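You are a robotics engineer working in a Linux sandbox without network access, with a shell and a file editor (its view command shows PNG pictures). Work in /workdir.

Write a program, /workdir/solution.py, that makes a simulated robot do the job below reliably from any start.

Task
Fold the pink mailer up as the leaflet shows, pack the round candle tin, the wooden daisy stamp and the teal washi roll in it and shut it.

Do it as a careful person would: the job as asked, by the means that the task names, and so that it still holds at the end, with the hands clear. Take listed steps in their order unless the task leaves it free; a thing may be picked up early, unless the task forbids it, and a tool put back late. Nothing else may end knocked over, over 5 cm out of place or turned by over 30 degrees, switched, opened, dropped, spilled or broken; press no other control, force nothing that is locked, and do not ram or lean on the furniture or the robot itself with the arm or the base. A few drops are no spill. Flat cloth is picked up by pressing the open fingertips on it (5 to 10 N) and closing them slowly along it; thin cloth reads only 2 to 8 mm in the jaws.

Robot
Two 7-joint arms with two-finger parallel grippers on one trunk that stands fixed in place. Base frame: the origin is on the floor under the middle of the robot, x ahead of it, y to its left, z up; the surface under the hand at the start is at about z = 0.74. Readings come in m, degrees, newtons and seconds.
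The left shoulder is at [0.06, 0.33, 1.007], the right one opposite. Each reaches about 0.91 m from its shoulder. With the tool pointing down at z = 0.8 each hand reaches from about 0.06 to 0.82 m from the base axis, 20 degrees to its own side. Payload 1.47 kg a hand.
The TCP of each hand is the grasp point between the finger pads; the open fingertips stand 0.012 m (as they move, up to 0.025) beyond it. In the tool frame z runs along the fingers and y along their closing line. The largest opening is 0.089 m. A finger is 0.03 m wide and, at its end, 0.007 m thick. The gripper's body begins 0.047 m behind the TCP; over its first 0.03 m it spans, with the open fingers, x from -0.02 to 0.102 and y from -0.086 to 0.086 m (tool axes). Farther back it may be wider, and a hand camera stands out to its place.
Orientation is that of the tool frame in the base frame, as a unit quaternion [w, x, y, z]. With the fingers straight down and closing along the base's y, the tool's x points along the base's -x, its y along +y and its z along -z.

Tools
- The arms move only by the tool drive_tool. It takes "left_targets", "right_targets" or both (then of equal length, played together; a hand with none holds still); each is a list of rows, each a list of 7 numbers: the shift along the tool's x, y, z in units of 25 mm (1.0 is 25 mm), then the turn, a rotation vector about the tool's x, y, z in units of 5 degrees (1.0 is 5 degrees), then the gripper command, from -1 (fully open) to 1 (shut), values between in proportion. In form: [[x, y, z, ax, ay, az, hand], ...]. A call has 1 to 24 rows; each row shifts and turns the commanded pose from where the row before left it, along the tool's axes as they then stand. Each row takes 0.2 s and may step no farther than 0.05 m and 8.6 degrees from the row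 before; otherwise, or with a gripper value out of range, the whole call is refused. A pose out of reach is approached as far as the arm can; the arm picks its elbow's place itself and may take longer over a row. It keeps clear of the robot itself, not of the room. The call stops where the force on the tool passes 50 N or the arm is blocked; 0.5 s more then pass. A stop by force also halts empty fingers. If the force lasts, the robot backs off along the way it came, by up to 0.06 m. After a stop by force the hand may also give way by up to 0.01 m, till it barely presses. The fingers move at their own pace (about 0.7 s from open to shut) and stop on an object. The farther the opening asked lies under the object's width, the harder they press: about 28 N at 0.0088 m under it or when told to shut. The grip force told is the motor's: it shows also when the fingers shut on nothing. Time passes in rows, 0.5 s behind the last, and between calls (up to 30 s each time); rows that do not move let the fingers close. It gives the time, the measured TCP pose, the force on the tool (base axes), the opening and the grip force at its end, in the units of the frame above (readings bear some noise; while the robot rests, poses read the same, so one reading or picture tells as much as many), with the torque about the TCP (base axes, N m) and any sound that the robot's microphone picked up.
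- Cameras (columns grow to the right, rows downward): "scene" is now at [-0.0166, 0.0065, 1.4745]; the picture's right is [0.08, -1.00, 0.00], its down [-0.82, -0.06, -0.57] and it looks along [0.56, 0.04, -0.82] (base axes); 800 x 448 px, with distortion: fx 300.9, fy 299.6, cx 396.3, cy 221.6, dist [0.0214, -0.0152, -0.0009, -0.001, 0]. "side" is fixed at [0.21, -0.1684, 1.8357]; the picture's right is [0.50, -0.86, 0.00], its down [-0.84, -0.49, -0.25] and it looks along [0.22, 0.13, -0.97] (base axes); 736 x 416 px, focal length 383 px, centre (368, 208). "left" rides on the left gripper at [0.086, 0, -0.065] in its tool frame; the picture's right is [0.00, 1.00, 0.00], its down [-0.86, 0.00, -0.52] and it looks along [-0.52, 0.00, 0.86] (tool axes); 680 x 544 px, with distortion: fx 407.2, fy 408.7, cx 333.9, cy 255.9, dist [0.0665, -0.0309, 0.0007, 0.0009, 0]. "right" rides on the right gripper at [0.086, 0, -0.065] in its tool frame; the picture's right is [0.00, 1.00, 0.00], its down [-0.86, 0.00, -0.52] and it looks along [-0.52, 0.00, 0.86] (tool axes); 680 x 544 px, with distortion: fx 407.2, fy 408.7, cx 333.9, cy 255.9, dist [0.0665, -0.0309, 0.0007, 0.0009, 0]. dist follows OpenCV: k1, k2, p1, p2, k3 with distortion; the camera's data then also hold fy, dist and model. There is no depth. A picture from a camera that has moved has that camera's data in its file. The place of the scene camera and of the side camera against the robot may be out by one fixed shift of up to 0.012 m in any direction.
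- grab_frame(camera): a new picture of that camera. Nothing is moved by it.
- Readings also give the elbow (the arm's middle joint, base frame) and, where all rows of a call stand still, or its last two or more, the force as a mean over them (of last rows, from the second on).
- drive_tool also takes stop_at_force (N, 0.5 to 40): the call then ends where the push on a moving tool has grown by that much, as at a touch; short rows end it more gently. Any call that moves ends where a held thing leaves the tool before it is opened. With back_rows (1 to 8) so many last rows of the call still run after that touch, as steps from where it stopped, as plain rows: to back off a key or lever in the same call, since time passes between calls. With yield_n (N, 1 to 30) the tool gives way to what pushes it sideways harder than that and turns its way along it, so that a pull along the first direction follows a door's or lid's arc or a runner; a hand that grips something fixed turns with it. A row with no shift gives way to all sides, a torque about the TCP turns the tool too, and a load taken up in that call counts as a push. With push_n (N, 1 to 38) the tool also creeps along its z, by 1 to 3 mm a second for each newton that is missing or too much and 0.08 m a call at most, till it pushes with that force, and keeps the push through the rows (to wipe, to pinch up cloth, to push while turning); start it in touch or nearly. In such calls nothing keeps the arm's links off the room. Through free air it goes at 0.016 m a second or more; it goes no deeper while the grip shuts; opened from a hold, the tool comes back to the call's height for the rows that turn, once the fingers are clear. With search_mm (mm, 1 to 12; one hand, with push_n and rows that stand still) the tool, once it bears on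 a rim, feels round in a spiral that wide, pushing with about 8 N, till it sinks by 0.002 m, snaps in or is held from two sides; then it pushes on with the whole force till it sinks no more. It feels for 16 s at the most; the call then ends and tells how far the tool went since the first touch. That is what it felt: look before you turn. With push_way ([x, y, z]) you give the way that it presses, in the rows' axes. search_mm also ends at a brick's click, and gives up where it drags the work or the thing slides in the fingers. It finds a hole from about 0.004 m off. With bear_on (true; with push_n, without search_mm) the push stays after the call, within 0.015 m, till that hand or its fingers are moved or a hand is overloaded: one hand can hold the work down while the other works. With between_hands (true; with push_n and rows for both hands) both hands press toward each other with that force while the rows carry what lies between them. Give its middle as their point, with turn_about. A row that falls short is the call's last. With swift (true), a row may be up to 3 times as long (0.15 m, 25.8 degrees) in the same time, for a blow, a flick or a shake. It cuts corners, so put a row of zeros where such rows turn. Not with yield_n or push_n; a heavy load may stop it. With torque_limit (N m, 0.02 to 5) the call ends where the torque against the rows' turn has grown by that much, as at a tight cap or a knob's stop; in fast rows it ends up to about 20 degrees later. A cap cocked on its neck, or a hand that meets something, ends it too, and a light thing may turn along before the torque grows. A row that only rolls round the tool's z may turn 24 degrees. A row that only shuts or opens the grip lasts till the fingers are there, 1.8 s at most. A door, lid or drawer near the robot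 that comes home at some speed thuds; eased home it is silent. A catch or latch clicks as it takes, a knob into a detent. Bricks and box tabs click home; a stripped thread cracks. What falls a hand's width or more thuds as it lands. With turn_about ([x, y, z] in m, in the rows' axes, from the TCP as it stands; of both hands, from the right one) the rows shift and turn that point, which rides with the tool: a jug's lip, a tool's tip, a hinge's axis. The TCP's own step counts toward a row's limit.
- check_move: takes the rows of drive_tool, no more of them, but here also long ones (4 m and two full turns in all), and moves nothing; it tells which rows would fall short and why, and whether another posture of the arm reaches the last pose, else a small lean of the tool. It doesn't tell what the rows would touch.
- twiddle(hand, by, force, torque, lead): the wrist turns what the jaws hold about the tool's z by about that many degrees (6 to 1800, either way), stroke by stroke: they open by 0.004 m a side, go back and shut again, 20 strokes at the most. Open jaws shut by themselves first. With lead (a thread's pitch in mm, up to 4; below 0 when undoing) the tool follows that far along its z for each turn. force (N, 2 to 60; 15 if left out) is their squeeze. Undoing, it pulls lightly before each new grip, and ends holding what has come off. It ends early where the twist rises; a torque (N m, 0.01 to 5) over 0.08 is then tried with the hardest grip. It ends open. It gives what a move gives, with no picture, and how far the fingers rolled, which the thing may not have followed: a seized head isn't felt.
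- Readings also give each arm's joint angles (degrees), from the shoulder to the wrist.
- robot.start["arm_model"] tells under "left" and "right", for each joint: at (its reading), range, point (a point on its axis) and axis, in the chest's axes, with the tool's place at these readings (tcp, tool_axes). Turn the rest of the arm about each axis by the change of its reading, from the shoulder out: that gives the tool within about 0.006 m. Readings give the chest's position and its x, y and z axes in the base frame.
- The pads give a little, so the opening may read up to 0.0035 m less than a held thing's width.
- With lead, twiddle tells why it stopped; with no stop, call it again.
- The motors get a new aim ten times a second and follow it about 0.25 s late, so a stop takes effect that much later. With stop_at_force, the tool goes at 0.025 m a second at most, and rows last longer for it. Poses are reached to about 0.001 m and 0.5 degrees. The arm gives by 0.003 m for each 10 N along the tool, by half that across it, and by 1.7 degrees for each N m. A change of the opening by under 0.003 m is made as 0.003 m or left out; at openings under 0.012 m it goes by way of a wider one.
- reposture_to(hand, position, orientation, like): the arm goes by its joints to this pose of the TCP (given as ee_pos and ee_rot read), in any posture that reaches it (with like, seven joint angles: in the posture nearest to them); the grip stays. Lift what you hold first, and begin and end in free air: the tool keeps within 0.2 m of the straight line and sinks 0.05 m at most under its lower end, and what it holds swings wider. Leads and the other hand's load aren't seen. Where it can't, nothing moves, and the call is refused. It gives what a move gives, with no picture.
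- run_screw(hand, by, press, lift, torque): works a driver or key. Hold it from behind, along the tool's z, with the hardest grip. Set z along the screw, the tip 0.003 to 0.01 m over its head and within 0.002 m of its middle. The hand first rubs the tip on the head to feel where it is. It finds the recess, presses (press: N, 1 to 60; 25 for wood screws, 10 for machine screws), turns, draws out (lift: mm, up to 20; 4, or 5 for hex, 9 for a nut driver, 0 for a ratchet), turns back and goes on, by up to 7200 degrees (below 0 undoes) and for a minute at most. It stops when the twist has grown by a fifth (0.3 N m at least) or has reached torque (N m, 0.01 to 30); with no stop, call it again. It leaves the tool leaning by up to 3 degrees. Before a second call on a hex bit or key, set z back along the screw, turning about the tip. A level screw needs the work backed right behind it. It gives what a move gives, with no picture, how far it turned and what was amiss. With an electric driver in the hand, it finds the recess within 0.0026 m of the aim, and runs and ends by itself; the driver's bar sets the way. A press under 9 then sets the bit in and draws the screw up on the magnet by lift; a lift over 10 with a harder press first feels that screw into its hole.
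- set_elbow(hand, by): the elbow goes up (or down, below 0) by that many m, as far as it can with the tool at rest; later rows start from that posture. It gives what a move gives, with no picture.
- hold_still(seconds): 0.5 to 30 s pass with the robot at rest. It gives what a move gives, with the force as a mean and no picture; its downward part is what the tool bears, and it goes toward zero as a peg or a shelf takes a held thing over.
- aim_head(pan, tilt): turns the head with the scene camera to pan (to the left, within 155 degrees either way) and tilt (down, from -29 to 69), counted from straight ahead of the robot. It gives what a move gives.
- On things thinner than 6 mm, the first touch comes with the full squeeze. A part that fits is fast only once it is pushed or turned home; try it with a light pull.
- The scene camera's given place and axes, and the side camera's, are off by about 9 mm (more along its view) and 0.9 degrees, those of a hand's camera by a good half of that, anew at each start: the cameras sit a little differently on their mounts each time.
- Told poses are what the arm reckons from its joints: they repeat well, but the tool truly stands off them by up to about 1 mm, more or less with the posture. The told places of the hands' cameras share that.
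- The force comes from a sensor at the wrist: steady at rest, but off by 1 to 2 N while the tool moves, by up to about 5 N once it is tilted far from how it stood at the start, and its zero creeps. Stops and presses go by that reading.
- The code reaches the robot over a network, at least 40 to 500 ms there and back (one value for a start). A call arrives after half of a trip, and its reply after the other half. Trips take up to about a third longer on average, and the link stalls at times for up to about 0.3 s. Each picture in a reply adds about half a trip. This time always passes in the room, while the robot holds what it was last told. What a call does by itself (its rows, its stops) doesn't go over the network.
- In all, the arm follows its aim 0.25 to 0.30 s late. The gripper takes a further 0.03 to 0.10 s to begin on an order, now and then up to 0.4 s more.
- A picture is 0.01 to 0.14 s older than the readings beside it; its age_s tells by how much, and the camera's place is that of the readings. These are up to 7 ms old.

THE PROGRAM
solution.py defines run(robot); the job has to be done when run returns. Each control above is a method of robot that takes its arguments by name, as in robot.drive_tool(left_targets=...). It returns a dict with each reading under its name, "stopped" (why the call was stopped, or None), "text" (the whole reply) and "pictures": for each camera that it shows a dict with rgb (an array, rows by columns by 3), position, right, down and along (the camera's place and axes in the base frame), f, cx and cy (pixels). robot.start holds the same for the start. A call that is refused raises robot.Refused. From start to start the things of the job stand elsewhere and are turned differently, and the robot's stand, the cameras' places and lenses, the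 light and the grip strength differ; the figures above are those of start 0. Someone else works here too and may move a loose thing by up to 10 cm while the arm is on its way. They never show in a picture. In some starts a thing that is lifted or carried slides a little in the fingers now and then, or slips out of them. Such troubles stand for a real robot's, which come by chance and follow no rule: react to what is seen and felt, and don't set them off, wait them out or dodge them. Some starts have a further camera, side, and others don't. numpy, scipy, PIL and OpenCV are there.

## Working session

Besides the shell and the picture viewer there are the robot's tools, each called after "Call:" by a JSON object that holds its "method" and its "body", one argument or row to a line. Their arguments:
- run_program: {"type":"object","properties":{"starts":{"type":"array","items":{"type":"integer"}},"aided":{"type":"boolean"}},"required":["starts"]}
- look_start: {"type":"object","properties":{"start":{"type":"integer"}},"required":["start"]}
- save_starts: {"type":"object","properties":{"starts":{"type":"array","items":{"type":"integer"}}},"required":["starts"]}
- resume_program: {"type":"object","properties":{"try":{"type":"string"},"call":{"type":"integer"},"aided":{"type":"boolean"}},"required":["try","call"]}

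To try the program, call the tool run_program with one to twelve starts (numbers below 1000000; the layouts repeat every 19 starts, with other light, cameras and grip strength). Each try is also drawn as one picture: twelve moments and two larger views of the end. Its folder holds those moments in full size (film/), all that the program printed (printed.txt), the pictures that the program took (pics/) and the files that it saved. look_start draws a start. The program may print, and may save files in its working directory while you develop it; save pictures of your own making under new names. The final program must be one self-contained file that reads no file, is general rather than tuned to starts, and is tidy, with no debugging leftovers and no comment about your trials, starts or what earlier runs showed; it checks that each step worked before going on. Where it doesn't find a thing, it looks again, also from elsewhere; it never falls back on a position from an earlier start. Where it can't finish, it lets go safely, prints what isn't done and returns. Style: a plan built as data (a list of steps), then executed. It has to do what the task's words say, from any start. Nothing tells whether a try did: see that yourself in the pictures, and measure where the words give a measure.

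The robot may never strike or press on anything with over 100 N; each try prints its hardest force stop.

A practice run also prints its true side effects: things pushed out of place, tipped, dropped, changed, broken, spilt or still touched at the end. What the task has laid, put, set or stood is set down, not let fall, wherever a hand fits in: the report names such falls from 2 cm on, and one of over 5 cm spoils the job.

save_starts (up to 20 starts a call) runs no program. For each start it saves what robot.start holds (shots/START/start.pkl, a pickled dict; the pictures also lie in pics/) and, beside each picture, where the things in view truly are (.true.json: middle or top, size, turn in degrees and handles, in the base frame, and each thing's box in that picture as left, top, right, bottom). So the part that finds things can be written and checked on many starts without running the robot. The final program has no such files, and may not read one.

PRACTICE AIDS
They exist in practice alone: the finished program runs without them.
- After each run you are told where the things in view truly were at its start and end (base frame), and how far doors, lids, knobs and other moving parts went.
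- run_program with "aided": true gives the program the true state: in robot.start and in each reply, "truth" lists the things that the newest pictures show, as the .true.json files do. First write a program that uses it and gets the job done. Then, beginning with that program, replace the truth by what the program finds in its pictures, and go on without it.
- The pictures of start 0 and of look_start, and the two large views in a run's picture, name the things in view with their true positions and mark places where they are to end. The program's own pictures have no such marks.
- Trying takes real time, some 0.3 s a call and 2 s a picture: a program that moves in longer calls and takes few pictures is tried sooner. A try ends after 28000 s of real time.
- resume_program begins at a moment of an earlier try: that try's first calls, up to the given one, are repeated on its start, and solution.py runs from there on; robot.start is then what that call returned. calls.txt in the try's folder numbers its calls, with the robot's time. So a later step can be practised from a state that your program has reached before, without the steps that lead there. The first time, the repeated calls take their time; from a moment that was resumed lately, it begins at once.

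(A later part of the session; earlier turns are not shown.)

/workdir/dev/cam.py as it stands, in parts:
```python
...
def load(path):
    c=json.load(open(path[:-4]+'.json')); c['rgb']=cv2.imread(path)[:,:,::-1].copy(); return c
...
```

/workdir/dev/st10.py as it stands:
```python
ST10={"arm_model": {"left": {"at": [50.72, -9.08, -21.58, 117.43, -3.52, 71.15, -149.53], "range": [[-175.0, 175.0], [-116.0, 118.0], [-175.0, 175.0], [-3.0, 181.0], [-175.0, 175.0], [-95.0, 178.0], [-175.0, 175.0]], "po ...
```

```bash
cd /workdir; cat dev/r2.py dev/cam.py; python dev/r2.py; python - <<'E'
import json,glob,numpy as np
for n in range(19):
    T={}
    for f in glob.glob(f'/workdir/shots/{n}/pics/*.true.json'):
        d=json.load(open(f)); d=d if isinstance(d,list) else d.get('things',d)
        for t in d:
            if 'moves' in t or 'inside' in t['name']: continue
            c=t.get('centre',t.get('top')); T[(t['name'],round(c[0],2),round(c[1],2))]=(np.round(c[:2],3).tolist(),t.get('yaw'))
    print(n,' '.join(f"{k[0].split()[-1]}{v[0]}" for k,v in sorted(T.items())))
E
```

```text
import sys,pickle; sys.path.insert(0,'dev')
from cam import *
L=[]
for s in range(19):
    d=pickle.load(open(f'shots/{s}/start.pkl','rb'))
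    c=d['pictures']['scene']
    res=0.0032
    im=rect(c,[0,0,0.742],[0,-1,0],[1,0,0],(-0.75,0.65),(0.25,1.15),res)[:,:,::-1].copy()
    for x in np.arange(0.3,1.15,0.1):
        for y in np.arange(-0.6,0.75,0.1):
            cv2.circle(im,(int((0.75-y)/res),int((1.15-x)/res)),2 if abs(y)<0.01 or abs(x-0.5)<0.01 else 1,(255,0,0),-1)
    cv2.putText(im,str(s),(4,20),0,0.7,(0,255,0),2)
    L.append(im)
L.append(np.zeros_like(L[0]))
cv2.imwrite('v/a.png',np.vstack([np.hstack(L[i:i+4]) for i in range(0,20,4)]))
import json,cv2,numpy as np
def load(path):
    c=json.load(open(path[:-4]+'.json')); c['rgb']=cv2.imread(path)[:,:,::-1].copy(); return c
def project(c,P):
    P=np.asarray(P,float); d=P-np.array(c['position'])
    x=d@np.array(c['right']); y=d@np.array(c['down']); z=d@np.array(c['along'])
    x=x/z;y=y/z
    k1,k2,p1,p2,k3=c.get('dist',[0]*5); r2=x*x+y*y; f=1+k1*r2+k2*r2*r2+k3*r2**3
    xd=x*f+2*p1*x*y+p2*(r2+2*x*x); yd=y*f+p1*(r2+2*y*y)+2*p2*x*y
    return np.stack([c['cx']+c['f']*xd,c['cy']+c.get('fy',c['f'])*yd],-1)
def rect(c,o,ex,ey,xr,yr,res):
    xs=np.arange(xr[0],xr[1],res); ys=np.arange(yr[1],yr[0],-res)
    X,Y=np.meshgrid(xs,ys); P=np.array(o)+X[...,None]*np.array(ex)+Y[...,None]*np.array(ey)
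    uv=project(c,P).astype(np.float32)
    return cv2.remap(c['rgb'],uv[...,0],uv[...,1],cv2.INTER_CUBIC)
0 mailer[0.528, 0.032] tin[0.417, -0.233] roll[0.42, 0.31] roll[0.431, -0.35] stamp[0.438, 0.4]
1 mailer[0.515, 0.097] tin[0.401, -0.287] roll[0.47, 0.36] roll[0.575, -0.146] stamp[0.546, 0.38]
2 mailer[0.568, 0.226] tin[0.714, -0.148] roll[0.531, -0.097] roll[0.57, 0.46] stamp[0.685, 0.548]
3 mailer[0.574, 0.062] tin[0.734, -0.223] roll[0.52, 0.36] roll[0.591, -0.33] stamp[0.54, 0.435]
4 mailer[0.635, 0.1] tin[0.426, -0.18] roll[0.47, 0.41] roll[0.596, -0.3] stamp[0.605, 0.437]
5 mailer[0.602, 0.093] tin[0.595, -0.205] roll[0.52, 0.41] roll[0.731, -0.109] stamp[0.576, 0.499]
6 mailer[0.488, 0.072] tin[0.539, -0.207] roll[0.408, -0.21] roll[0.42, 0.41] stamp[0.504, 0.387]
7 mailer[0.521, 0.107] tin[0.402, -0.104] roll[0.42, 0.36] roll[0.453, -0.27] stamp[0.516, 0.398]
8 mailer[0.456, 0.072] tin[0.681, -0.19] roll[0.378, -0.184] stamp[0.564, 0.392]
9 mailer[0.549, 0.147] tin[0.352, -0.011] roll[0.42, 0.46] roll[0.454, -0.148] stamp[0.468, 0.546]
10 mailer[0.484, -0.014] tin[0.559, -0.463] roll[0.47, 0.26] roll[0.74, -0.199] stamp[0.558, 0.318]
11 mailer[0.483, -0.113] tin[0.626, -0.289] roll[0.392, -0.318] stamp[0.54, 0.377]
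12 mailer[0.524, 0.017] tin[0.505, -0.231] roll[0.613, -0.27] stamp[0.542, 0.431]
13 mailer[0.463, -0.062] tin[0.562, -0.467] roll[0.47, 0.26] roll[0.709, -0.289] stamp[0.63, 0.256]
14 mailer[0.481, -0.044] tin[0.475, -0.315] roll[0.42, 0.31] roll[0.583, -0.313] stamp[0.417, 0.154]
15 mailer[0.546, 0.126] tin[0.84, -0.039] roll[0.562, -0.23] roll[0.57, 0.41] stamp[0.56, 0.546]
16 mailer[0.554, 0.228] tin[0.346, -0.069] roll[0.42, 0.46] roll[0.433, -0.118] stamp[0.499, 0.418]
17 mailer[0.531, 0.037] tin[0.56, -0.204] roll[0.52, 0.31] roll[0.527, -0.382] stamp[0.602, 0.332]
18 mailer[0.597, -0.046] tin[0.756, -0.336] roll[0.57, 0.26] roll[0.611, -0.254] stamp[0.677, 0.263]
```

View /workdir/v/a.png

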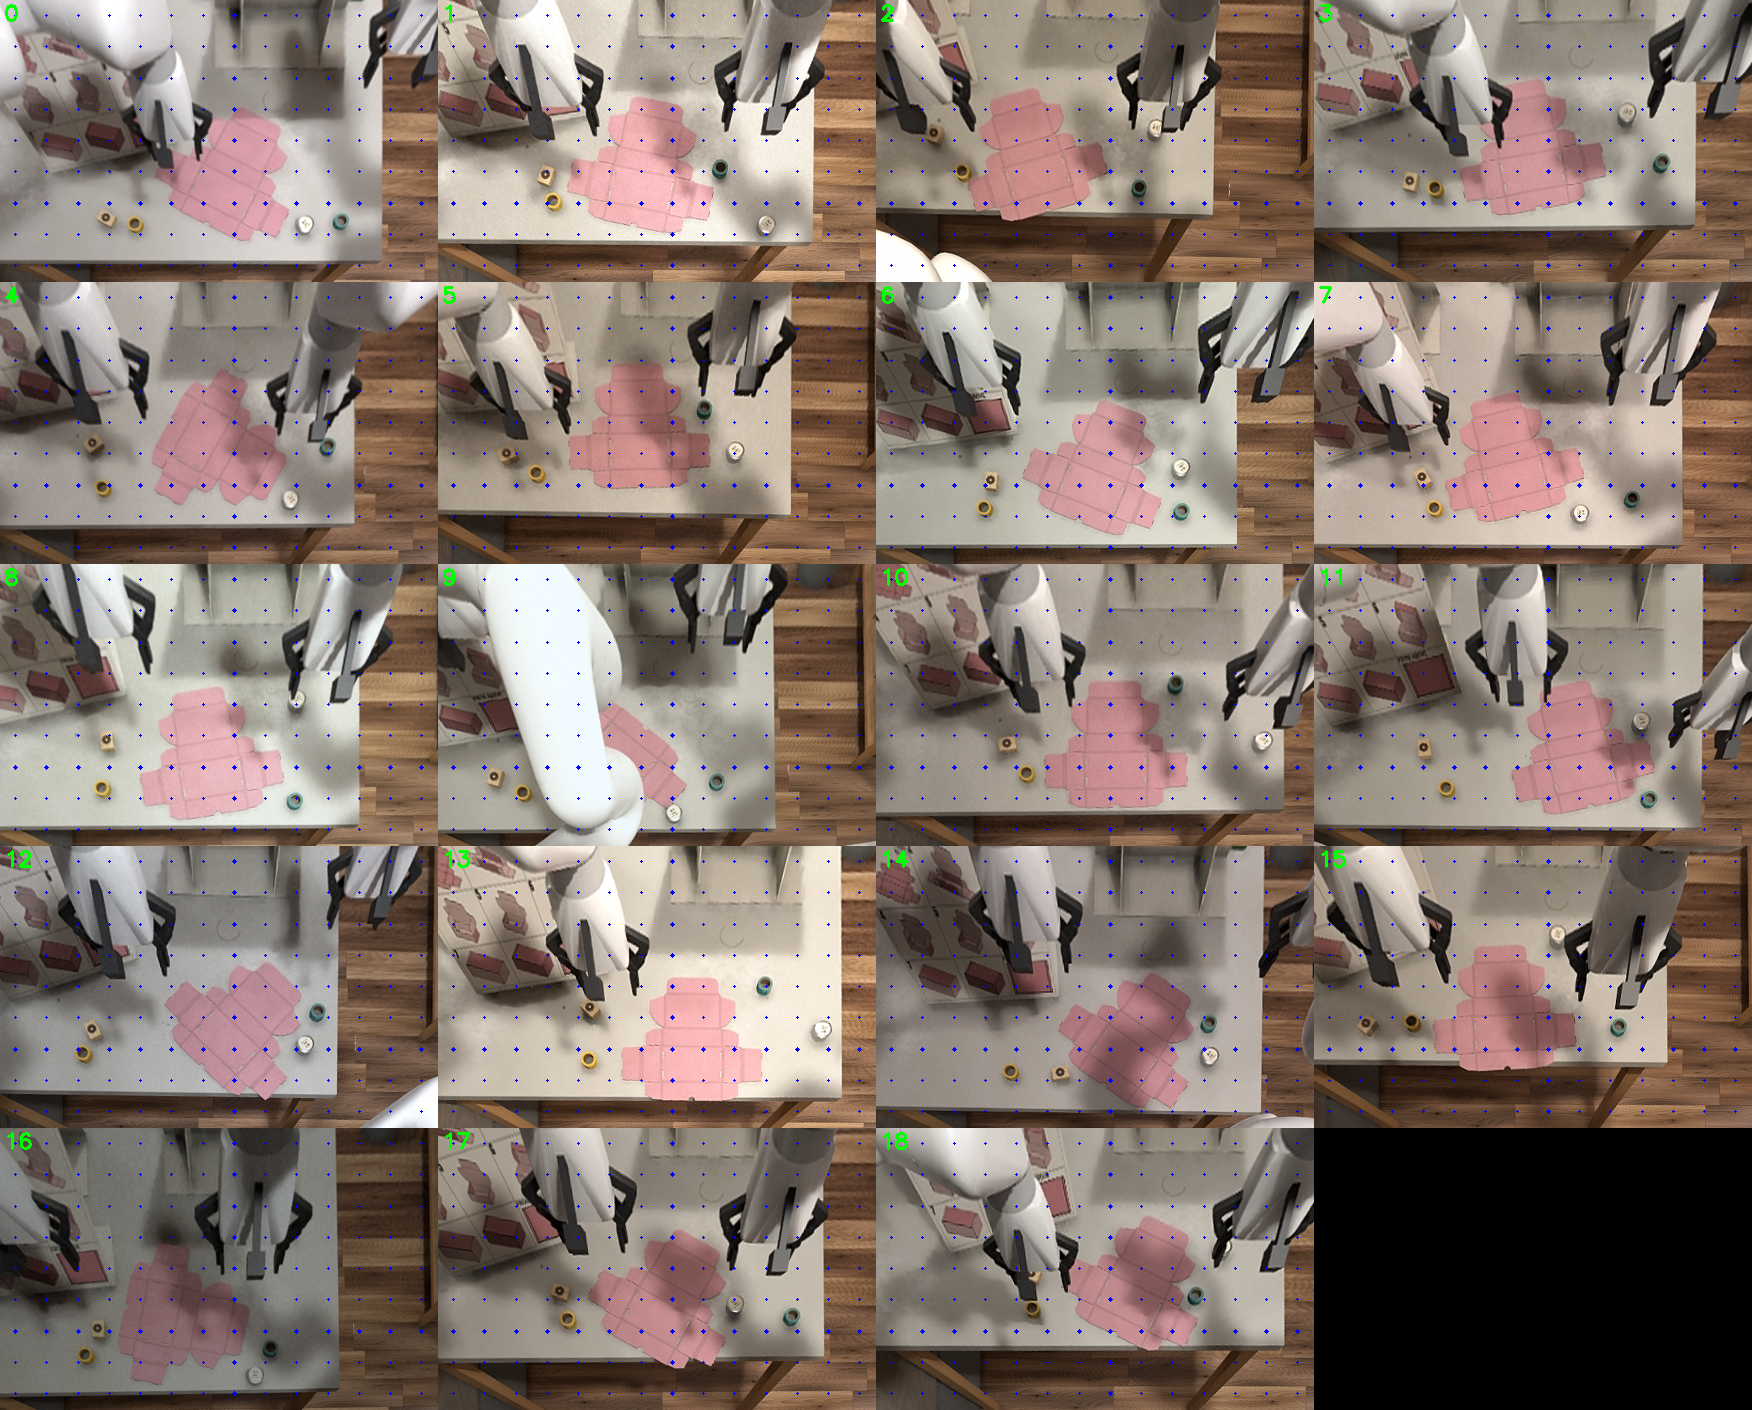

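```bash
cd /workdir; mkdir -p src; cat > src/a_core.py <<'E'
from collections import namedtuple

import cv2
import numpy as np
from scipy.spatial.transform import Rotation

# Lengths are in mm, angles in degrees, forces in N.
HAND = {1: 'right', -1: 'left'}
TABLE = 740.0
CARD = 2.9
UP = np.array([0.0, 0.0, 1.0])

Way = namedtuple('Way', 'p R gap')


class Trouble(Exception):
    """A step did not go as it should."""


# ---------------------------------------------------------------- geometry

def cos(angle):
    return np.cos(np.radians(angle))


def sin(angle):
    return np.sin(np.radians(angle))


def wrap(angle):
    return (angle + 180.0) % 360.0 - 180.0


def unit(v):
    return np.asarray(v, float) / np.linalg.norm(v)


def turn(axis, angle):
    return Rotation.from_rotvec(unit(axis) * np.radians(angle)).as_matrix()


def turn_between(Ra, Rb):
    """Rotation vector from Ra to Rb, in the axes of Ra."""
    return np.degrees(Rotation.from_matrix(Ra.T @ Rb).as_rotvec())


def span(first, last, step):
    return np.linspace(first, last, int(np.ceil(abs(last - first) / step)) + 1)


def tool_axes(facing, lean=(0, 0)):
    """Fingers down, hand camera toward the bearing 'facing', wrist leaning toward +x and +y."""
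    R = turn(UP, facing) @ np.diag([1.0, -1.0, -1.0])
    tilt = np.hypot(*lean)
    return turn([-lean[1], lean[0], 0], tilt) @ R if tilt > 1e-9 else R


def facing_and_lean(R):
    back = -R[:, 2]
    level = np.hypot(back[0], back[1])
    lean = back[:2] / max(level, 1e-9) * np.degrees(np.arctan2(level, back[2]))
    upright = tool_axes(0, lean).T @ R
    return -np.degrees(np.arctan2(upright[1, 0], upright[0, 0])), lean


def finger_reach(gap):
    """How far the fingertips stand beyond the TCP."""
    return np.interp(gap, [0, 10, 22, 44, 67, 89], [24.4, 25.1, 25.3, 23.9, 19.5, 12.7])


def tip_extent(R, direction, gap=0.0):
    """How far the outline of the fingertips reaches from their middle in a direction."""
    return 15.0 * abs(R[:, 0] @ direction) + (6.5 + gap / 2) * abs(R[:, 1] @ direction)


class Frame:
    """A frame on the table top; with side = -1 its x axis is mirrored."""

    def __init__(self, x, y, yaw, side=1):
        self.x, self.y, self.yaw, self.side = x, y, yaw, side
        self.origin = np.array([x, y, TABLE])
        self.axes = turn(UP, yaw) @ np.diag([side, 1.0, 1.0])

    def mirrored(self, side):
        return Frame(self.x, self.y, self.yaw, side)

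    def world(self, point):
        return self.origin + np.asarray(point, float) @ self.axes.T

    def local(self, point):
        return (np.asarray(point, float) - self.origin) @ self.axes

    def way(self, point, facing=0, lean=(0, 0), gap=0.0, on=(0, 0, 0)):
        """The pose that puts the spot 'on' (tool axes, from the middle of the fingertips) at point."""
        R = tool_axes(facing, lean)
        tcp = np.asarray(point, float) - R @ (np.asarray(on, float) + [0, 0, finger_reach(gap)])
        return Way(self.world(tcp), self.axes @ R @ np.diag([1.0, self.side, 1.0]), gap)


def shifted(way, by, gap=None):
    return Way(way.p + by, way.R, way.gap if gap is None else gap)


def tip_of(way):
    return way.p + way.R[:, 2] * finger_reach(way.gap)


# ---------------------------------------------------------------- arms

class Arm:
    """Kinematics and give of one arm."""
    REST = np.array([30.0, 15, 0, 100, 0, 70, 20])
    JOINT_STIFFNESS = np.array([450.0, 1200, 2000, 720, 700, 1500, 1e5]) * 1000

    def __init__(self, start, hand):
        model = start['arm_model'][hand]
        chest, axes = np.array(start['chest position']), np.array(start['chest axes'])
        self.at = np.array(model['at'])
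        self.low, self.high = np.array(model['range']).T
        self.points = (np.array(model['point']) @ axes + chest) * 1000
        self.axes = np.array([unit(a) for a in np.array(model['axis']) @ axes])
        self.tcp = (np.array(model['tcp']) @ axes + chest) * 1000
        u, _, v = np.linalg.svd((np.array(model['tool_axes']) @ axes).T)
        self.R = u @ v

    def forward(self, joints):
        turns = Rotation.from_rotvec(self.axes * np.radians(joints - self.at)[:, None]).as_matrix()
        R, t = np.eye(3), np.zeros(3)
        points, axes = np.empty((7, 3)), np.empty((7, 3))
        for i in range(7):
            points[i], axes[i] = R @ self.points[i] + t, R @ self.axes[i]
            R = R @ turns[i]
            t = points[i] - R @ self.points[i]
        return R @ self.tcp + t, R @ self.R, points, axes

    def solve(self, way, roll):
        """Joint angles for a pose, near the resting posture with the wrist rolled so, and the miss."""
        rest = np.r_[self.REST[:6], roll]
        joints = rest.copy()
        for i in range(50):
            p, R, points, axes = self.forward(joints)
            miss = np.r_[way.p - p, 300 * np.radians(R @ turn_between(R, way.R))]
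            J = np.vstack([np.cross(axes, p - points).T, 300 * axes.T])
            inverse = J.T @ np.linalg.inv(J @ J.T + 100 * np.eye(6))
            step = inverse @ miss
            if i < 40:
                pull = 0.3 * np.radians(rest - joints) * [1, 1, 1, 0.3, 0.5, 0.3, 0.1]
                step += pull - inverse @ (J @ pull)
            step *= min(1.0, 0.35 / max(np.abs(step).max(), 1e-9))
            joints = np.clip(joints + np.degrees(step), self.low + 1, self.high - 1)
        return joints, np.linalg.norm(miss)

    def give(self, joints):
        """mm that the fingertips yield for each N on them."""
        p, R, points, axes = self.forward(joints)
        J = np.cross(axes, p + 24 * R[:, 2] - points).T
        return J / self.JOINT_STIFFNESS @ J.T + R * [0.18, 0.18, 0.3] @ R.T


class Rig:
    """The robot, driven by poses; hands are named by their side, 1 right and -1 left."""

    def __init__(self, robot):
        self.robot, self.last = robot, robot.start
        self.arm = {side: Arm(robot.start, hand) for side, hand in HAND.items()}
        self.aim = {side: self.pose(side) for side in HAND}
        self.zero = {side: np.zeros(3) for side in HAND}
        self.heard = ''

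    def reading(self, side, name):
        return np.array(self.last[HAND[side] + '_' + name])

    def pose(self, side):
        w, x, y, z = self.reading(side, 'ee_rot')
        R = Rotation.from_quat([x, y, z, w]).as_matrix()
        return Way(self.reading(side, 'ee_pos') * 1000, R, self.opening(side))

    def opening(self, side):
        return float(self.reading(side, 'finger_gap')) * 1000

    def joints(self, side):
        return self.reading(side, 'joint angles')

    def force(self, side):
        return self.reading(side, 'wrist_force') - self.zero[side]

    def give(self, side):
        return self.arm[side].give(self.joints(side))

    def settle(self, side):
        """In free air: take the measured pose as the aim, and the force reading as zero."""
        self.aim[side] = self.pose(side)._replace(gap=self.aim[side].gap)
        self.zero[side] = self.reading(side, 'wrist_force')

    def drive(self, ways, step=40.0, swing=8.0, **options):
        """Play the poses of one or both hands, at most step mm and swing degrees a row."""
        rows = {side: [] for side in ways}
        for k in range(max(len(path) for path in ways.values())):
            legs = {side: (self.aim[side], path[min(k, len(path) - 1)]) for side, path in ways.items()}
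            count = max(max(np.linalg.norm(b.p - a.p) / step, np.linalg.norm(turn_between(a.R, b.R)) / swing)
                        for a, b in legs.values())
            count = max(1, int(np.ceil(count - 1e-6)))
            for side, (a, b) in legs.items():
                spin, R = turn_between(a.R, b.R) / count, a.R
                grip = np.clip(1 - 2 * b.gap / 88.7, -1, 1)
                for _ in range(count):
                    rows[side].append([float(v) for v in (*(R.T @ (b.p - a.p) / count / 25), *(spin / 5), grip)])
                    R = R @ Rotation.from_rotvec(np.radians(spin)).as_matrix()
                self.aim[side] = b
        for i in range(0, len(next(iter(rows.values()))), 24):
            targets = {HAND[side] + '_targets': r[i:i + 24] for side, r in rows.items()}
            self.last = self.robot.drive_tool(**targets, **options)
            self.heard += self.last['text']
            if self.last['stopped']:
                for side in ways:
                    self.aim[side] = self.pose(side)._replace(gap=self.aim[side].gap)
                raise Trouble('a move was stopped: ' + self.last['stopped'])

    def move(self, side, *path, **options):
        self.drive({side: list(path)}, **options)

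    def nudge(self, side, by, gap=None, **options):
        self.move(side, shifted(self.aim[side], np.asarray(by, float), gap), **options)

    def glide(self, side, goal, parts=4):
        """Poses on the way to goal that roll the wrist the way that keeps it inside its range."""
        ends = []
        for way in (self.aim[side], goal):
            facing, lean = facing_and_lean(way.R)
            ends.append(np.r_[way.p, side * (wrap(side * facing - 30) + 30), lean])
        between = [ends[0] + (ends[1] - ends[0]) * t for t in np.linspace(0, 1, parts + 1)[1:]]
        return [Way(v[:3], tool_axes(v[3], v[4:]), goal.gap) for v in between]

    def travel(self, goals, height=150.0):
        """Through free air: up to a height of the TCP over the table, across, and down to the goals."""
        paths = {}
        for side, goal in goals.items():
            self.settle(side)
            start = self.aim[side]
            self.aim[side] = shifted(start, UP * max(0.0, TABLE + height - start.p[2]))
            over = shifted(goal, UP * max(0.0, TABLE + height - goal.p[2]))
            paths[side] = [self.aim[side], *self.glide(side, over), goal]
            self.aim[side] = start
        self.drive(paths)
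        for side in goals:
            self.settle(side)

    def unwind(self, side, goal):
        """Go to goal by the joints, into the resting posture."""
        facing, _ = facing_and_lean(goal.R)
        joints, _ = self.arm[side].solve(goal, 20 - (wrap(side * facing - 30) + 30))
        x, y, z, w = Rotation.from_matrix(goal.R).as_quat()
        self.last = self.robot.reposture_to(hand=HAND[side], position=(goal.p / 1000).tolist(),
                                            orientation=[float(w), float(x), float(y), float(z)],
                                            like=joints.tolist())
        self.settle(side)

    def press(self, side, spot, force):
        """From just above, bear on a spot so that the fingers feel this force."""
        self.move(side, shifted(spot, 5 * UP), step=10)
        self.settle(side)
        self.move(side, shifted(spot, -self.give(side) @ force * 0.9), step=4)
        self.nudge(side, -self.give(side) @ (force - self.force(side)), step=3)
        if abs(self.force(side)[2] - force[2]) > 0.4 * force[2]:
            raise Trouble('the holding hand does not bear as it should')

    def ease(self, side, rise=25.0):
        """Take the load off a pressing hand and lift it."""
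        free = self.pose(side)._replace(gap=self.aim[side].gap)
        self.move(side, free, step=6)
        self.move(side, shifted(free, rise * UP), step=12)
        self.settle(side)
E
cat > src/dbg.py <<'E'
np.set_printoptions(suppress=True,linewidth=200)
SH={'front wall':'F','back wall':'B','left front ear':'eLF','right front ear':'eRF','left back ear':'eLB','right back ear':'eRB','left outer wall':'oL','right outer wall':'oR','left wall top':'tL','right wall top':'tR','left inner wall':'iL','right inner wall':'iR','lid':'lid','left lid wing':'wL','right lid wing':'wR','tuck flap':'tuck'}
def r1(v): return np.round(v,1).tolist()
def r0(v): return np.round(v).astype(int).tolist()
_ri=Rig.__init__
def _init(s,robot):
    if 'arm_model' not in robot.start:
        for k in ('arm_model','chest position','chest axes'): robot.start.setdefault(k,ST10[k])
    _ri(s,robot)
Rig.__init__=_init
def grab(rig,c):
    r=rig.robot.grab_frame(camera=c)
    if 'truth' in r: rig.last['truth']=r['truth']
    return r
def true_box(rig):
    m=[t for t in rig.last.get('truth',[]) if t['name']=='pink mailer']
    if not m: return None
    return Frame(m[0]['centre'][0]*1000,m[0]['centre'][1]*1000,m[0]['yaw'])
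def true_angles(rig): return {SH.get(t['name'][12:]):t['now'] for t in rig.last.get('truth',[]) if 'moves' in t}
def show(job,label):
    rig=job.rig; T=true_angles(rig); B=job.box.mirrored(1)
    m=[t for t in rig.last.get('truth',[]) if t['name']=='pink mailer']
    box=(r0(B.local(np.array(m[0]['centre'])*1000)),r1(wrap(m[0]['yaw']-B.yaw)),m[0]['tilt']) if m else ''
    print(label,'|',' '.join(f"{k}={T[k]:.0f}" for k in SH.values() if k in T and abs(T[k])>1.5),'|',box,
      *[f"{n}{r0(B.local(tip_of(rig.pose(s))))}{r0(rig.force(s)@B.axes)}" for n,s in (('L',-1),('R',1)) if rig.pose(s).p[2]<TABLE+190])
def qs(rig): print('   q',r0(rig.joints(-1)),r0(rig.joints(1)))
def hand_balls(gap):
    e=finger_reach(gap); g=gap/2; B=[]
    for sg in (-1,1):
        B+=[(x,sg*(g+5),s-e,8) for x in (-8,8) for s in (8,22,36)]
        B+=[(0,sg*(g+15),52-e,14),(0,sg*(38+0.39*gap),45+0.2*gap,15)]
        B+=[(0,sg*24,s,30) for s in (76,105)]+[(0,sg*10,140,38)]
    B+=[(-40,0,104,22),(92,0,83,20),(62,0,108,8),(0,0,180,42),(0,0,225,48)]
    return np.array(B,float)
def balls(A,q,gap):
    p,R,P,X=A.forward(q); H=hand_balls(gap)
    C=[np.c_[p+(H[:,:3]*[1,1,-1])@R.T,H[:,3]]]
    C.append([[*(P[5]+k*30*X[5]),50] for k in (-1,1)])
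    C.append([[*(P[5]+(P[3]-P[5])*t),55] for t in np.linspace(0.15,1,7)])
    C.append([[*(P[3]+(P[1]-P[3])*t),65] for t in np.linspace(0.2,1,5)])
    return np.vstack(C)
_drive=Rig.drive
def _d2(s,ways,**kw):
    n=len(s.heard); _drive(s,ways,**kw)
    for l in s.heard[n:].split('\n'):
        if 'sound' in l or 'heard' in l or 'click' in l: print('   >>',l[:160])
    a,c=[balls(s.arm[h],s.joints(h),s.opening(h)) for h in HAND]
    D=np.linalg.norm(a[:,None,:3]-c[None,:,:3],axis=2)-a[:,None,3]-c[None,:,3]
    if D.min()<15: print('   NEAR',round(D.min()),r0(np.unravel_index(D.argmin(),D.shape)))
    for h in ways:
        A=s.arm[h]; q=s.joints(h); m=np.minimum(q-A.low,A.high-q)
        if m.min()<4: print('   LIMIT',HAND[h],r0(q))
Rig.drive=_d2
class Job:
    def __init__(s,robot):
        s.rig=Rig(robot); s.box=true_box(s.rig)
        if s.box is None: s.look()
    def look(s,cam='scene'):
        grab(s.rig,cam); s.box=true_box(s.rig) or s.box
E
cat > src/c_fold.py <<'E'

# ---------------------------------------------------------------- folding

HALF_LENGTH, HALF_WIDTH = 98.3, 56.5


def aside(job, side):
    return job.box.mirrored(side).way((230, 0, 190))


def hold(job, side, spot, facing, lean, force, height=150.0):
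    """Bear on the card with shut fingers; spot, facing, lean and force as for the right hand."""
    frame = job.box.mirrored(side)
    rise = CARD + tip_extent(tool_axes(facing, lean), UP)
    way = frame.way((*spot, rise), facing, lean)
    job.rig.travel({side: shifted(way, 30 * UP)}, height)
    job.rig.press(side, way, frame.axes @ np.array(force, float))


def let_go(job, side):
    job.rig.ease(side)
    job.rig.travel({side: aside(job, side)})


def touch_table(rig, side, way):
    """Feel for the table under a pose whose fingertips are at its level; returns how much higher it is."""
    rig.move(side, shifted(way, 6 * UP), step=12)
    rig.settle(side)
    rig.move(side, shifted(way, -rig.give(side) @ (5 * UP)), step=3)
    found = rig.pose(side).p[2] - way.p[2]
    if found > 1.9:
        raise Trouble('the fingers came down on something')
    return found if rig.force(side)[2] > 1.5 else 0.0


def shove(job, goal, corners):
    """Slide the flat blank to goal, caged by fingers in two opposite inner corners of its outline."""
    rig, start = job.rig, job.box
    swing = wrap(goal.yaw - start.yaw)

    def cage(t, slack, z):
        box = Frame(start.x + t * (goal.x - start.x), start.y + t * (goal.y - start.y), start.yaw + t * swing)
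        ways = {}
        for side, (corner, normals) in corners.items():
            R = tool_axes(-90 * side)
            normals = np.array(normals, float)
            clear = [tip_extent(R, box.axes @ [*n, 0]) + slack for n in normals]
            tip = box.world([*(corner + np.linalg.solve(normals, clear)), z[side]])
            ways[side] = Way(tip + finger_reach(0) * UP, R, 0.0)
        return ways

    level = {side: 0.0 for side in HAND}
    landing = cage(0, 7, level)
    rig.travel({side: shifted(way, 25 * UP) for side, way in landing.items()})
    level = {side: touch_table(rig, side, way) + 0.6 for side, way in landing.items()}
    count = max(np.hypot(goal.x - start.x, goal.y - start.y) / 12, abs(swing) / 3, 1)
    path = [cage(0, 7, level), *(cage(t, 0.8, level) for t in span(0, 1, 1 / count))]
    rig.drive({side: [ways[side] for ways in path] for side in HAND}, step=14)
    show(job, 'shoved')
    away = cage(1, 7, level)
    rig.drive({side: [away[side], shifted(away[side], 30 * UP)] for side in HAND}, step=15)


def prise(job, side, edge, normal, outward, length, push, top, facing, lean=(0, 0)):
    """Raise a flap that lies flat by the friction of a fingertip pressed against its edge."""
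    rig, frame = job.rig, job.box.mirrored(side)
    edge, normal, outward = (np.array([*v, 0.0]) for v in (edge, normal, outward))
    on = (-15 * np.sign(tool_axes(facing)[:, 0] @ normal), 0, 0)

    def at(point):
        return frame.way(point, facing, lean, on=on)

    rig.travel({side: at(edge + 8 * normal + 25 * UP)})
    level = touch_table(rig, side, at(edge + 8 * normal)) + 0.4
    edge = edge + level * UP
    give = frame.axes.T @ rig.give(side) @ frame.axes
    rig.move(side, at(edge + 7 * normal + UP), at(edge + 5 * normal), at(edge), at(edge - give @ (push * normal)), step=3)
    found = frame.local(rig.pose(side).p) - frame.local(at(edge).p)
    felt = rig.force(side) @ frame.axes @ normal
    print('   prise', r1(level), r1(found), r1(rig.force(side) @ frame.axes))
    if felt < 0.3 * push:
        raise Trouble('the fingertip does not meet the edge of the flap')
    edge = edge + (found @ normal) * normal
    hinge, axis = edge - length * outward, np.cross(outward, UP)
    arc = []
    for angle in span(0, top, 5):
        R = turn(axis, angle)
        load = R @ (push * normal - min(angle / 15, 1) * 0.25 * push * UP)
        arc.append(at(hinge + R @ (length * outward) - give @ load))
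    rig.move(side, *arc, step=12)
    show(job, 'prised')
    rig.move(side, at(hinge + turn(axis, top) @ ((length + 12) * outward)), step=6)


def front_wall(job, side):
    rig, frame = job.rig, job.box.mirrored(side)
    hold(job, -side, (5, 16), 0, (30, 5), (0, -3, 28))
    show(job, 'held')

    def at(y, z, lean):
        return frame.way((55, y, z), 90, (0, lean), on=(15, 0, 0))

    def arc(angle):
        return at(-HALF_WIDTH - 48 * cos(angle) - 1.5 * sin(angle), 1.5 + 48 * sin(angle) - 1.5 * cos(angle), -25)

    rig.travel({side: at(-130, 20, -25)})
    rig.move(side, at(-125, -17, -25), at(-104, -17, -25), *map(arc, span(-10, 40, 10)), step=10)
    show(job, 'F40')
    rig.move(side, *map(arc, span(50, 105, 12)), step=12)
    show(job, 'F105')
    rig.move(side, at(-30, 46, -15), at(-12, 42, -5), at(3, 32, 0), at(9, 13, 0), step=5)
    show(job, 'over')
    rig.move(side, at(-5, 40, 0), at(-35, 45, -25), at(-58, 50, -25), at(-90, 50, -25), step=15)
    show(job, 'front')
    rig.travel({side: aside(job, side)})
    let_go(job, -side)


def back_wall(job, side):
    rig, frame = job.rig, job.box.mirrored(side)
    hold(job, -side, (-20, -16), 270, (0, -15), (0, 0, 28))
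    show(job, 'held'); qs(rig)
    prise(job, side, (111, 208.7), (0.33, 0.944), (0, 1), 152, 8, 70, 71, (-2, -8))
    show(job, 'lifted'); qs(rig)
E
cat > dev/m.sh <<'E'
#!/bin/bash
cd /workdir; cat dev/st10.py src/a_core.py src/dbg.py src/c_*.py - > solution.py; python -m py_compile solution.py
E
chmod +x dev/m.sh; dev/m.sh <<'E'
def run(robot):
    job=Job(robot); rig=job.rig
    for s in (1,-1): rig.unwind(s,aside(job,s))
    job.look()
    shove(job,Frame(444,-30,-90),{1:((146,-56.5),((1,0),(0,-1))),-1:((-146,56.5),((-1,0),(0,1)))})
    rig.travel({s:aside(job,s) for s in HAND})
    job.look(); print(job.box.x,job.box.y,job.box.yaw)
    front_wall(job,1)
    job.look(); show(job,'F')
    back_wall(job,1)
E
```

```text
(no output)
```

Call:
{"method": "run_program", "body": {
  "starts": [10],
  "aided": true
}}

```text
start 10: the program ran to its end; ended at 92 s after 38 calls; force stops 0; side effects: wj mailer is still touched; picture: runs/031_start10/film.png
truly, at the start (base frame, m): pink mailer middle [0.484, -0.014, 0.741], turned -90.0 degrees; round candle tin middle [0.559, -0.463, 0.751], turned 125.0 degrees; pink mailer inside top [0.488, -0.014, 0.743], turned -90.0 degrees; wooden daisy stamp middle [0.558, 0.318, 0.749], turned 98.0 degrees; washi roll middle [0.74, -0.199, 0.748], turned 161.0 degrees; pink mailer left outer wall middle [0.483, 0.114, 0.741], turned to -0.0 degrees (shut 90.0, open 0.0); pink mailer left wall top middle [0.483, 0.146, 0.741], turned to 0.0 degrees (shut 90.0, open 0.0); pink mailer left front ear middle [0.399, 0.106, 0.741], turned to -0.0 degrees (shut 90.0, open 0.0); pink mailer left inner wall middle [0.483, 0.178, 0.741], turned to 0.0 degrees (shut 90.0, open 0.0); pink mailer right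 inner wall middle [0.485, -0.205, 0.741], turned to 0.0 degrees (shut 90.0, open 0.0); washi roll middle [0.47, 0.26, 0.748], turned 0.0 degrees; pink mailer left back ear middle [0.567, 0.106, 0.741], turned to 0.0 degrees (shut 90.0, open 0.0); pink mailer right wall top middle [0.484, -0.174, 0.741], turned to 0.0 degrees (shut 90.0, open 0.0); pink mailer right front ear middle [0.4, -0.134, 0.741], turned to -0.0 degrees (shut 90.0, open 0.0); pink mailer front wall middle [0.399, -0.014, 0.741], turned to 0.0 degrees (shut 90.0, open 0.0); pink mailer right outer wall middle [0.484, -0.141, 0.741], turned to -0.0 degrees (shut 90.0, open 0.0)
truly, at the end (base frame, m): pink mailer middle [0.447, -0.03, 0.741], turned -89.0 degrees; round candle tin middle [0.559, -0.463, 0.751], turned 125.0 degrees; pink mailer inside top [0.451, -0.03, 0.743], turned -89.0 degrees; wooden daisy stamp middle [0.558, 0.318, 0.749], turned 98.0 degrees; washi roll middle [0.74, -0.199, 0.748], turned 161.0 degrees; pink mailer front wall middle [0.387, -0.031, 0.77], turned to 82.6 degrees (shut 90.0, open 0.0); pink mailer right front ear middle [0.375, -0.146, 0.767], turned to -36.2 degrees (shut 90.0, open 0.0); pink mailer back wall middle [0.533, -0.028, 0.741], turned to -0.0 degrees (shut 90.0, open 0.0); pink mailer right outer wall middle [0.45, -0.157, 0.742], turned to 0.2 degrees (shut 90.0, open 0.0); pink mailer left front ear middle [0.37, 0.084, 0.767], turned to -36.2 degrees (shut 90.0, open 0.0); pink mailer right wall top middle [0.45, -0.19, 0.742], turned to 0.0 degrees (shut 90.0, open 0.0); pink mailer left outer wall middle [0.445, 0.098, 0.742], turned to 0.0 degrees (shut 90.0, open 0.0); pink mailer right back ear middle [0.534, -0.148, 0.742],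 turned to 0.1 degrees (shut 90.0, open 0.0); pink mailer right inner wall middle [0.451, -0.221, 0.742], turned to 0.0 degrees (shut 90.0, open 0.0); pink mailer left back ear middle [0.529, 0.092, 0.742], turned to 0.0 degrees (shut 90.0, open 0.0); pink mailer left wall top middle [0.444, 0.13, 0.742], turned to 0.0 degrees (shut 90.0, open 0.0)
truly, parts that move: pink mailer left outer wall turns from 90 (shut) to 0 (open) degrees: -0 at the start, -0 to -0 on the way, 0 at the end; pink mailer left wall top turns from 90 (shut) to 0 (open) degrees: 0 at the start, 0 to 0 on the way, 0 at the end; pink mailer left front ear turns from 90 (shut) to 0 (open) degrees: -0 at the start, -76.3 to -0 on the way, -36.2 at the end; pink mailer left inner wall turns from 90 (shut) to 0 (open) degrees: 0 at the start, 0 to 0 on the way, 0 at the end; pink mailer right inner wall turns from 90 (shut) to 0 (open) degrees: 0 at the start, 0 to 0 on the way, 0 at the end; pink mailer left back ear turns from 90 (shut) to 0 (open) degrees: 0 at the start, 0 to 0.1 on the way, 0 at the end; pink mailer right wall top turns from 90 (shut) to 0 (open) degrees: 0 at the start, 0 to 0 on the way, 0 at the end; pink mailer right front ear turns from 90 (shut) to 0 (open) degrees: -0 at the start, -76.3 to 0.7 on the way, -36.2 at the end
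shoved |  | ([15, -39, 2], 0.0, 0) L[-147, 24, 0][-2, 1, -1] R[178, -104, 0][2, -1, 0]
445.0 -30.0 -90.0
held |  | ([0, 0, 1], 0.0, 0) L[-6, 14, 10][-1, -3, 29]
F40 | F=42 | ([0, 0, 1], 0.0, 0) L[-6, 15, 10][-1, -3, 28] R[57, -111, 23][0, -3, -4]
F105 | F=103 | ([0, 0, 1], 0.0, 0) L[-6, 15, 10][-1, -3, 28] R[56, -61, 41][-1, -4, 1]
over | F=161 eLF=-76 eRF=-76 | ([0, 2, 1], 1.0, 0) L[-6, 16, 10][1, -1, 26] R[54, -5, 21][1, -4, 16]
front | F=83 eLF=-36 eRF=-36 | ([0, 2, 1], 1.0, 0) L[-6, 16, 10][0, -2, 28] R[57, -104, 43][0, 0, 0]
F | eLF=-36 eRF=-36 | ([0, 0, 2], 0.0, 0)
held | F=83 eLF=-36 eRF=-36 | ([0, 0, 1], 0.0, 0) L[19, -17, 6][0, -1, 28]
   q [45, 24, 2, 125, -31, 23, -104] [12, -14, -2, 134, 0, 60, 101]
   prise -0.4 [0.1, -0.2, 0.1] [4.8, 7.5, 0.5]
prised | F=83 eLF=-36 eRF=-36 | ([0, 0, 1], 0.0, 0) L[19, -17, 6][0, -1, 28] R[111, 117, 137][0, 0, 0]
lifted | F=83 eLF=-36 eRF=-36 | ([0, 0, 1], 0.0, 0) L[19, -17, 6][0, -1, 28] R[115, 128, 156][0, 0, 0]
   q [45, 24, 2, 125, -31, 23, -104] [17, 13, 5, 111, -8, 50, 44]
```

```bash
cd /workdir; tail -12 runs/031_start10/calls.txt | cut -c1-100; cat >> src/dbg.py <<'E'
class Count:
    def __init__(s,robot,n=0): s._r=robot; s.n=n; s.start=robot.start; s.Refused=robot.Refused
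    def __getattr__(s,k):
        f=getattr(s._r,k)
        def g(**kw): s.n+=1; return f(**kw)
        return g
_show=show
def show(job,label): _show(job,f"#{getattr(job.rig.robot,'n','')} {label}")
E
sed -i 's/152, 8, 70, 71, (-2, -8))/152, 9, 70, 71, (0.5, 1.5))/' src/c_fold.py
dev/m.sh <<'E'
def run(robot):
    job=Job(Count(robot,30)); rig=job.rig; job.look()
    prise(job, 1, (111, 208.7), (0.33, 0.944), (0, 1), 152, 9, 70, 71, (0.5, 1.5))
    job.look(); show(job,'lifted')
E
```

```text
27 64.7 s drive_tool
28 68.6 s drive_tool
29 69.9 s drive_tool
30 71.8 s drive_tool
31 73.0 s drive_tool
32 77.0 s drive_tool
33 78.2 s drive_tool
34 79.7 s drive_tool
35 82.0 s drive_tool
36 88.4 s drive_tool
37 90.1 s drive_tool
38 91.6 s drive_tool
```

Call:
{"method": "resume_program", "body": {
  "try": "runs/031_start10",
  "call": 31,
  "aided": true
}}

```text
start 10: the program ran to its end; ended at 92 s after 9 calls; force stops 0; side effects: wj mailer is still touched; picture: runs/032_start10/film.png
truly, at the start (base frame, m): pink mailer middle [0.484, -0.014, 0.741], turned -90.0 degrees; round candle tin middle [0.559, -0.463, 0.751], turned 125.0 degrees; pink mailer inside top [0.488, -0.014, 0.743], turned -90.0 degrees; wooden daisy stamp middle [0.558, 0.318, 0.749], turned 98.0 degrees; washi roll middle [0.74, -0.199, 0.748], turned 161.0 degrees; pink mailer left outer wall middle [0.483, 0.114, 0.741], turned to -0.0 degrees (shut 90.0, open 0.0); pink mailer left wall top middle [0.483, 0.146, 0.741], turned to 0.0 degrees (shut 90.0, open 0.0); pink mailer left front ear middle [0.399, 0.106, 0.741], turned to -0.0 degrees (shut 90.0, open 0.0); pink mailer left inner wall middle [0.483, 0.178, 0.741], turned to 0.0 degrees (shut 90.0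, open 0.0); pink mailer right inner wall middle [0.485, -0.205, 0.741], turned to 0.0 degrees (shut 90.0, open 0.0); washi roll middle [0.47, 0.26, 0.748], turned 0.0 degrees; pink mailer left back ear middle [0.567, 0.106, 0.741], turned to 0.0 degrees (shut 90.0, open 0.0); pink mailer right wall top middle [0.484, -0.174, 0.741], turned to 0.0 degrees (shut 90.0, open 0.0); pink mailer right front ear middle [0.4, -0.134, 0.741], turned to -0.0 degrees (shut 90.0, open 0.0); pink mailer front wall middle [0.399, -0.014, 0.741], turned to 0.0 degrees (shut 90.0, open 0.0); pink mailer right outer wall middle [0.484, -0.141, 0.741], turned to -0.0 degrees (shut 90.0, open 0.0)
truly, at the end (base frame, m): pink mailer middle [0.447, -0.03, 0.741], turned -89.0 degrees; round candle tin middle [0.559, -0.463, 0.751], turned 125.0 degrees; pink mailer inside top [0.451, -0.03, 0.743], turned -89.0 degrees; wooden daisy stamp middle [0.558, 0.318, 0.749], turned 98.0 degrees; washi roll middle [0.74, -0.199, 0.748], turned 161.0 degrees; pink mailer front wall middle [0.387, -0.031, 0.77], turned to 82.6 degrees (shut 90.0, open 0.0); pink mailer right front ear middle [0.375, -0.146, 0.767], turned to -36.2 degrees (shut 90.0, open 0.0); pink mailer back wall middle [0.533, -0.028, 0.741], turned to -0.0 degrees (shut 90.0, open 0.0); pink mailer right outer wall middle [0.45, -0.157, 0.742], turned to 0.1 degrees (shut 90.0, open 0.0); pink mailer left front ear middle [0.37, 0.084, 0.767], turned to -36.2 degrees (shut 90.0, open 0.0); pink mailer right wall top middle [0.45, -0.19, 0.742], turned to 0.0 degrees (shut 90.0, open 0.0); pink mailer left outer wall middle [0.445, 0.098, 0.742], turned to 0.0 degrees (shut 90.0, open 0.0); pink mailer right back ear middle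 [0.534, -0.148, 0.742], turned to 0.1 degrees (shut 90.0, open 0.0); pink mailer right inner wall middle [0.451, -0.221, 0.742], turned to 0.0 degrees (shut 90.0, open 0.0); pink mailer left back ear middle [0.529, 0.092, 0.742], turned to 0.0 degrees (shut 90.0, open 0.0); pink mailer right lid wing middle [0.619, -0.135, 0.746], turned to -0.8 degrees (shut 90.0, open 0.0)
truly, parts that move: pink mailer left outer wall turns from 90 (shut) to 0 (open) degrees: -0 at the start, -0 to -0 on the way, 0 at the end; pink mailer left wall top turns from 90 (shut) to 0 (open) degrees: 0 at the start, 0 to 0 on the way, 0 at the end; pink mailer left front ear turns from 90 (shut) to 0 (open) degrees: -0 at the start, -76.3 to -0 on the way, -36.2 at the end; pink mailer left inner wall turns from 90 (shut) to 0 (open) degrees: 0 at the start, 0 to 0 on the way, 0 at the end; pink mailer right inner wall turns from 90 (shut) to 0 (open) degrees: 0 at the start, 0 to 0 on the way, 0 at the end; pink mailer left back ear turns from 90 (shut) to 0 (open) degrees: 0 at the start, 0 to 0.1 on the way, 0 at the end; pink mailer right wall top turns from 90 (shut) to 0 (open) degrees: 0 at the start, 0 to 0 on the way, 0 at the end; pink mailer right front ear turns from 90 (shut) to 0 (open) degrees: -0 at the start, -76.3 to 0.7 on the way, -36.2 at the end
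   prise 0.6 [0.3, -0.7, -0.4] [4.9, 6.7, 0.9]
#37 prised | F=83 eLF=-36 eRF=-36 | ([0, 0, 1], 0.0, 0) L[19, -17, 6][1, -1, 28] R[112, 116, 134][0, 0, 0]
#39 lifted | F=83 eLF=-36 eRF=-36 | ([0, 0, 1], 0.0, 0) L[19, -17, 6][1, -1, 28] R[116, 127, 155][0, 0, 0]
```

```bash
cd /workdir; dev/m.sh <<'E'
def run(robot):
    job=Job(Count(robot,31)); rig=job.rig; job.look(); fr=job.box
    for facing,e,n in ((90,(100,212.5,0),(0,1,0)),(90,(115,207,0),(0,1,0)),(90,(128,202,0),(0,1,0)),(71,(100,212.5,0),(.33,.944,0)),(71,(111,208.7,0),(.33,.944,0)),(71,(122,205,0),(.33,.944,0))):
        e=np.array(e,float); n=np.array(n,float); at=lambda p:fr.way(p,facing,(0,0),on=(-15,0,0))
        rig.travel({1:at(e+9*n+15*UP)},40); lv=touch_table(rig,1,at(e+9*n)); e[2]=lv+0.8
        rig.move(1,at(e+8*n+UP),at(e+6*n),at(e-2*n),step=3)
        print(facing,r1(e),r1(fr.local(rig.pose(1).p)-fr.local(at(e).p)),r1(rig.force(1)@fr.axes))
        if facing==71 and e[0]==111:
            give=fr.axes.T@rig.give(1)@fr.axes; print(np.round(give,2)); out=np.array([0,1.,0]); hinge=e-152*out
            for a in (0,1,3,6,9,12,15,18):
                R=turn((1,0,0),a); load=R@(9*n-min(a/15,1)*2.2*UP); w=at(hinge+R@(152*out)); rig.move(1,shifted(w,-fr.axes@give@load),step=4)
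                if a==0: grab(rig,'right')
                print(a,r1(fr.local(rig.pose(1).p)-fr.local(w.p)),r1(rig.force(1)@fr.axes@R),true_angles(rig).get('B'),true_angles(rig).get('wR'),true_angles(rig).get('lid'))
        rig.nudge(1,fr.axes@n*10)
E
```

```text
(no output)
```

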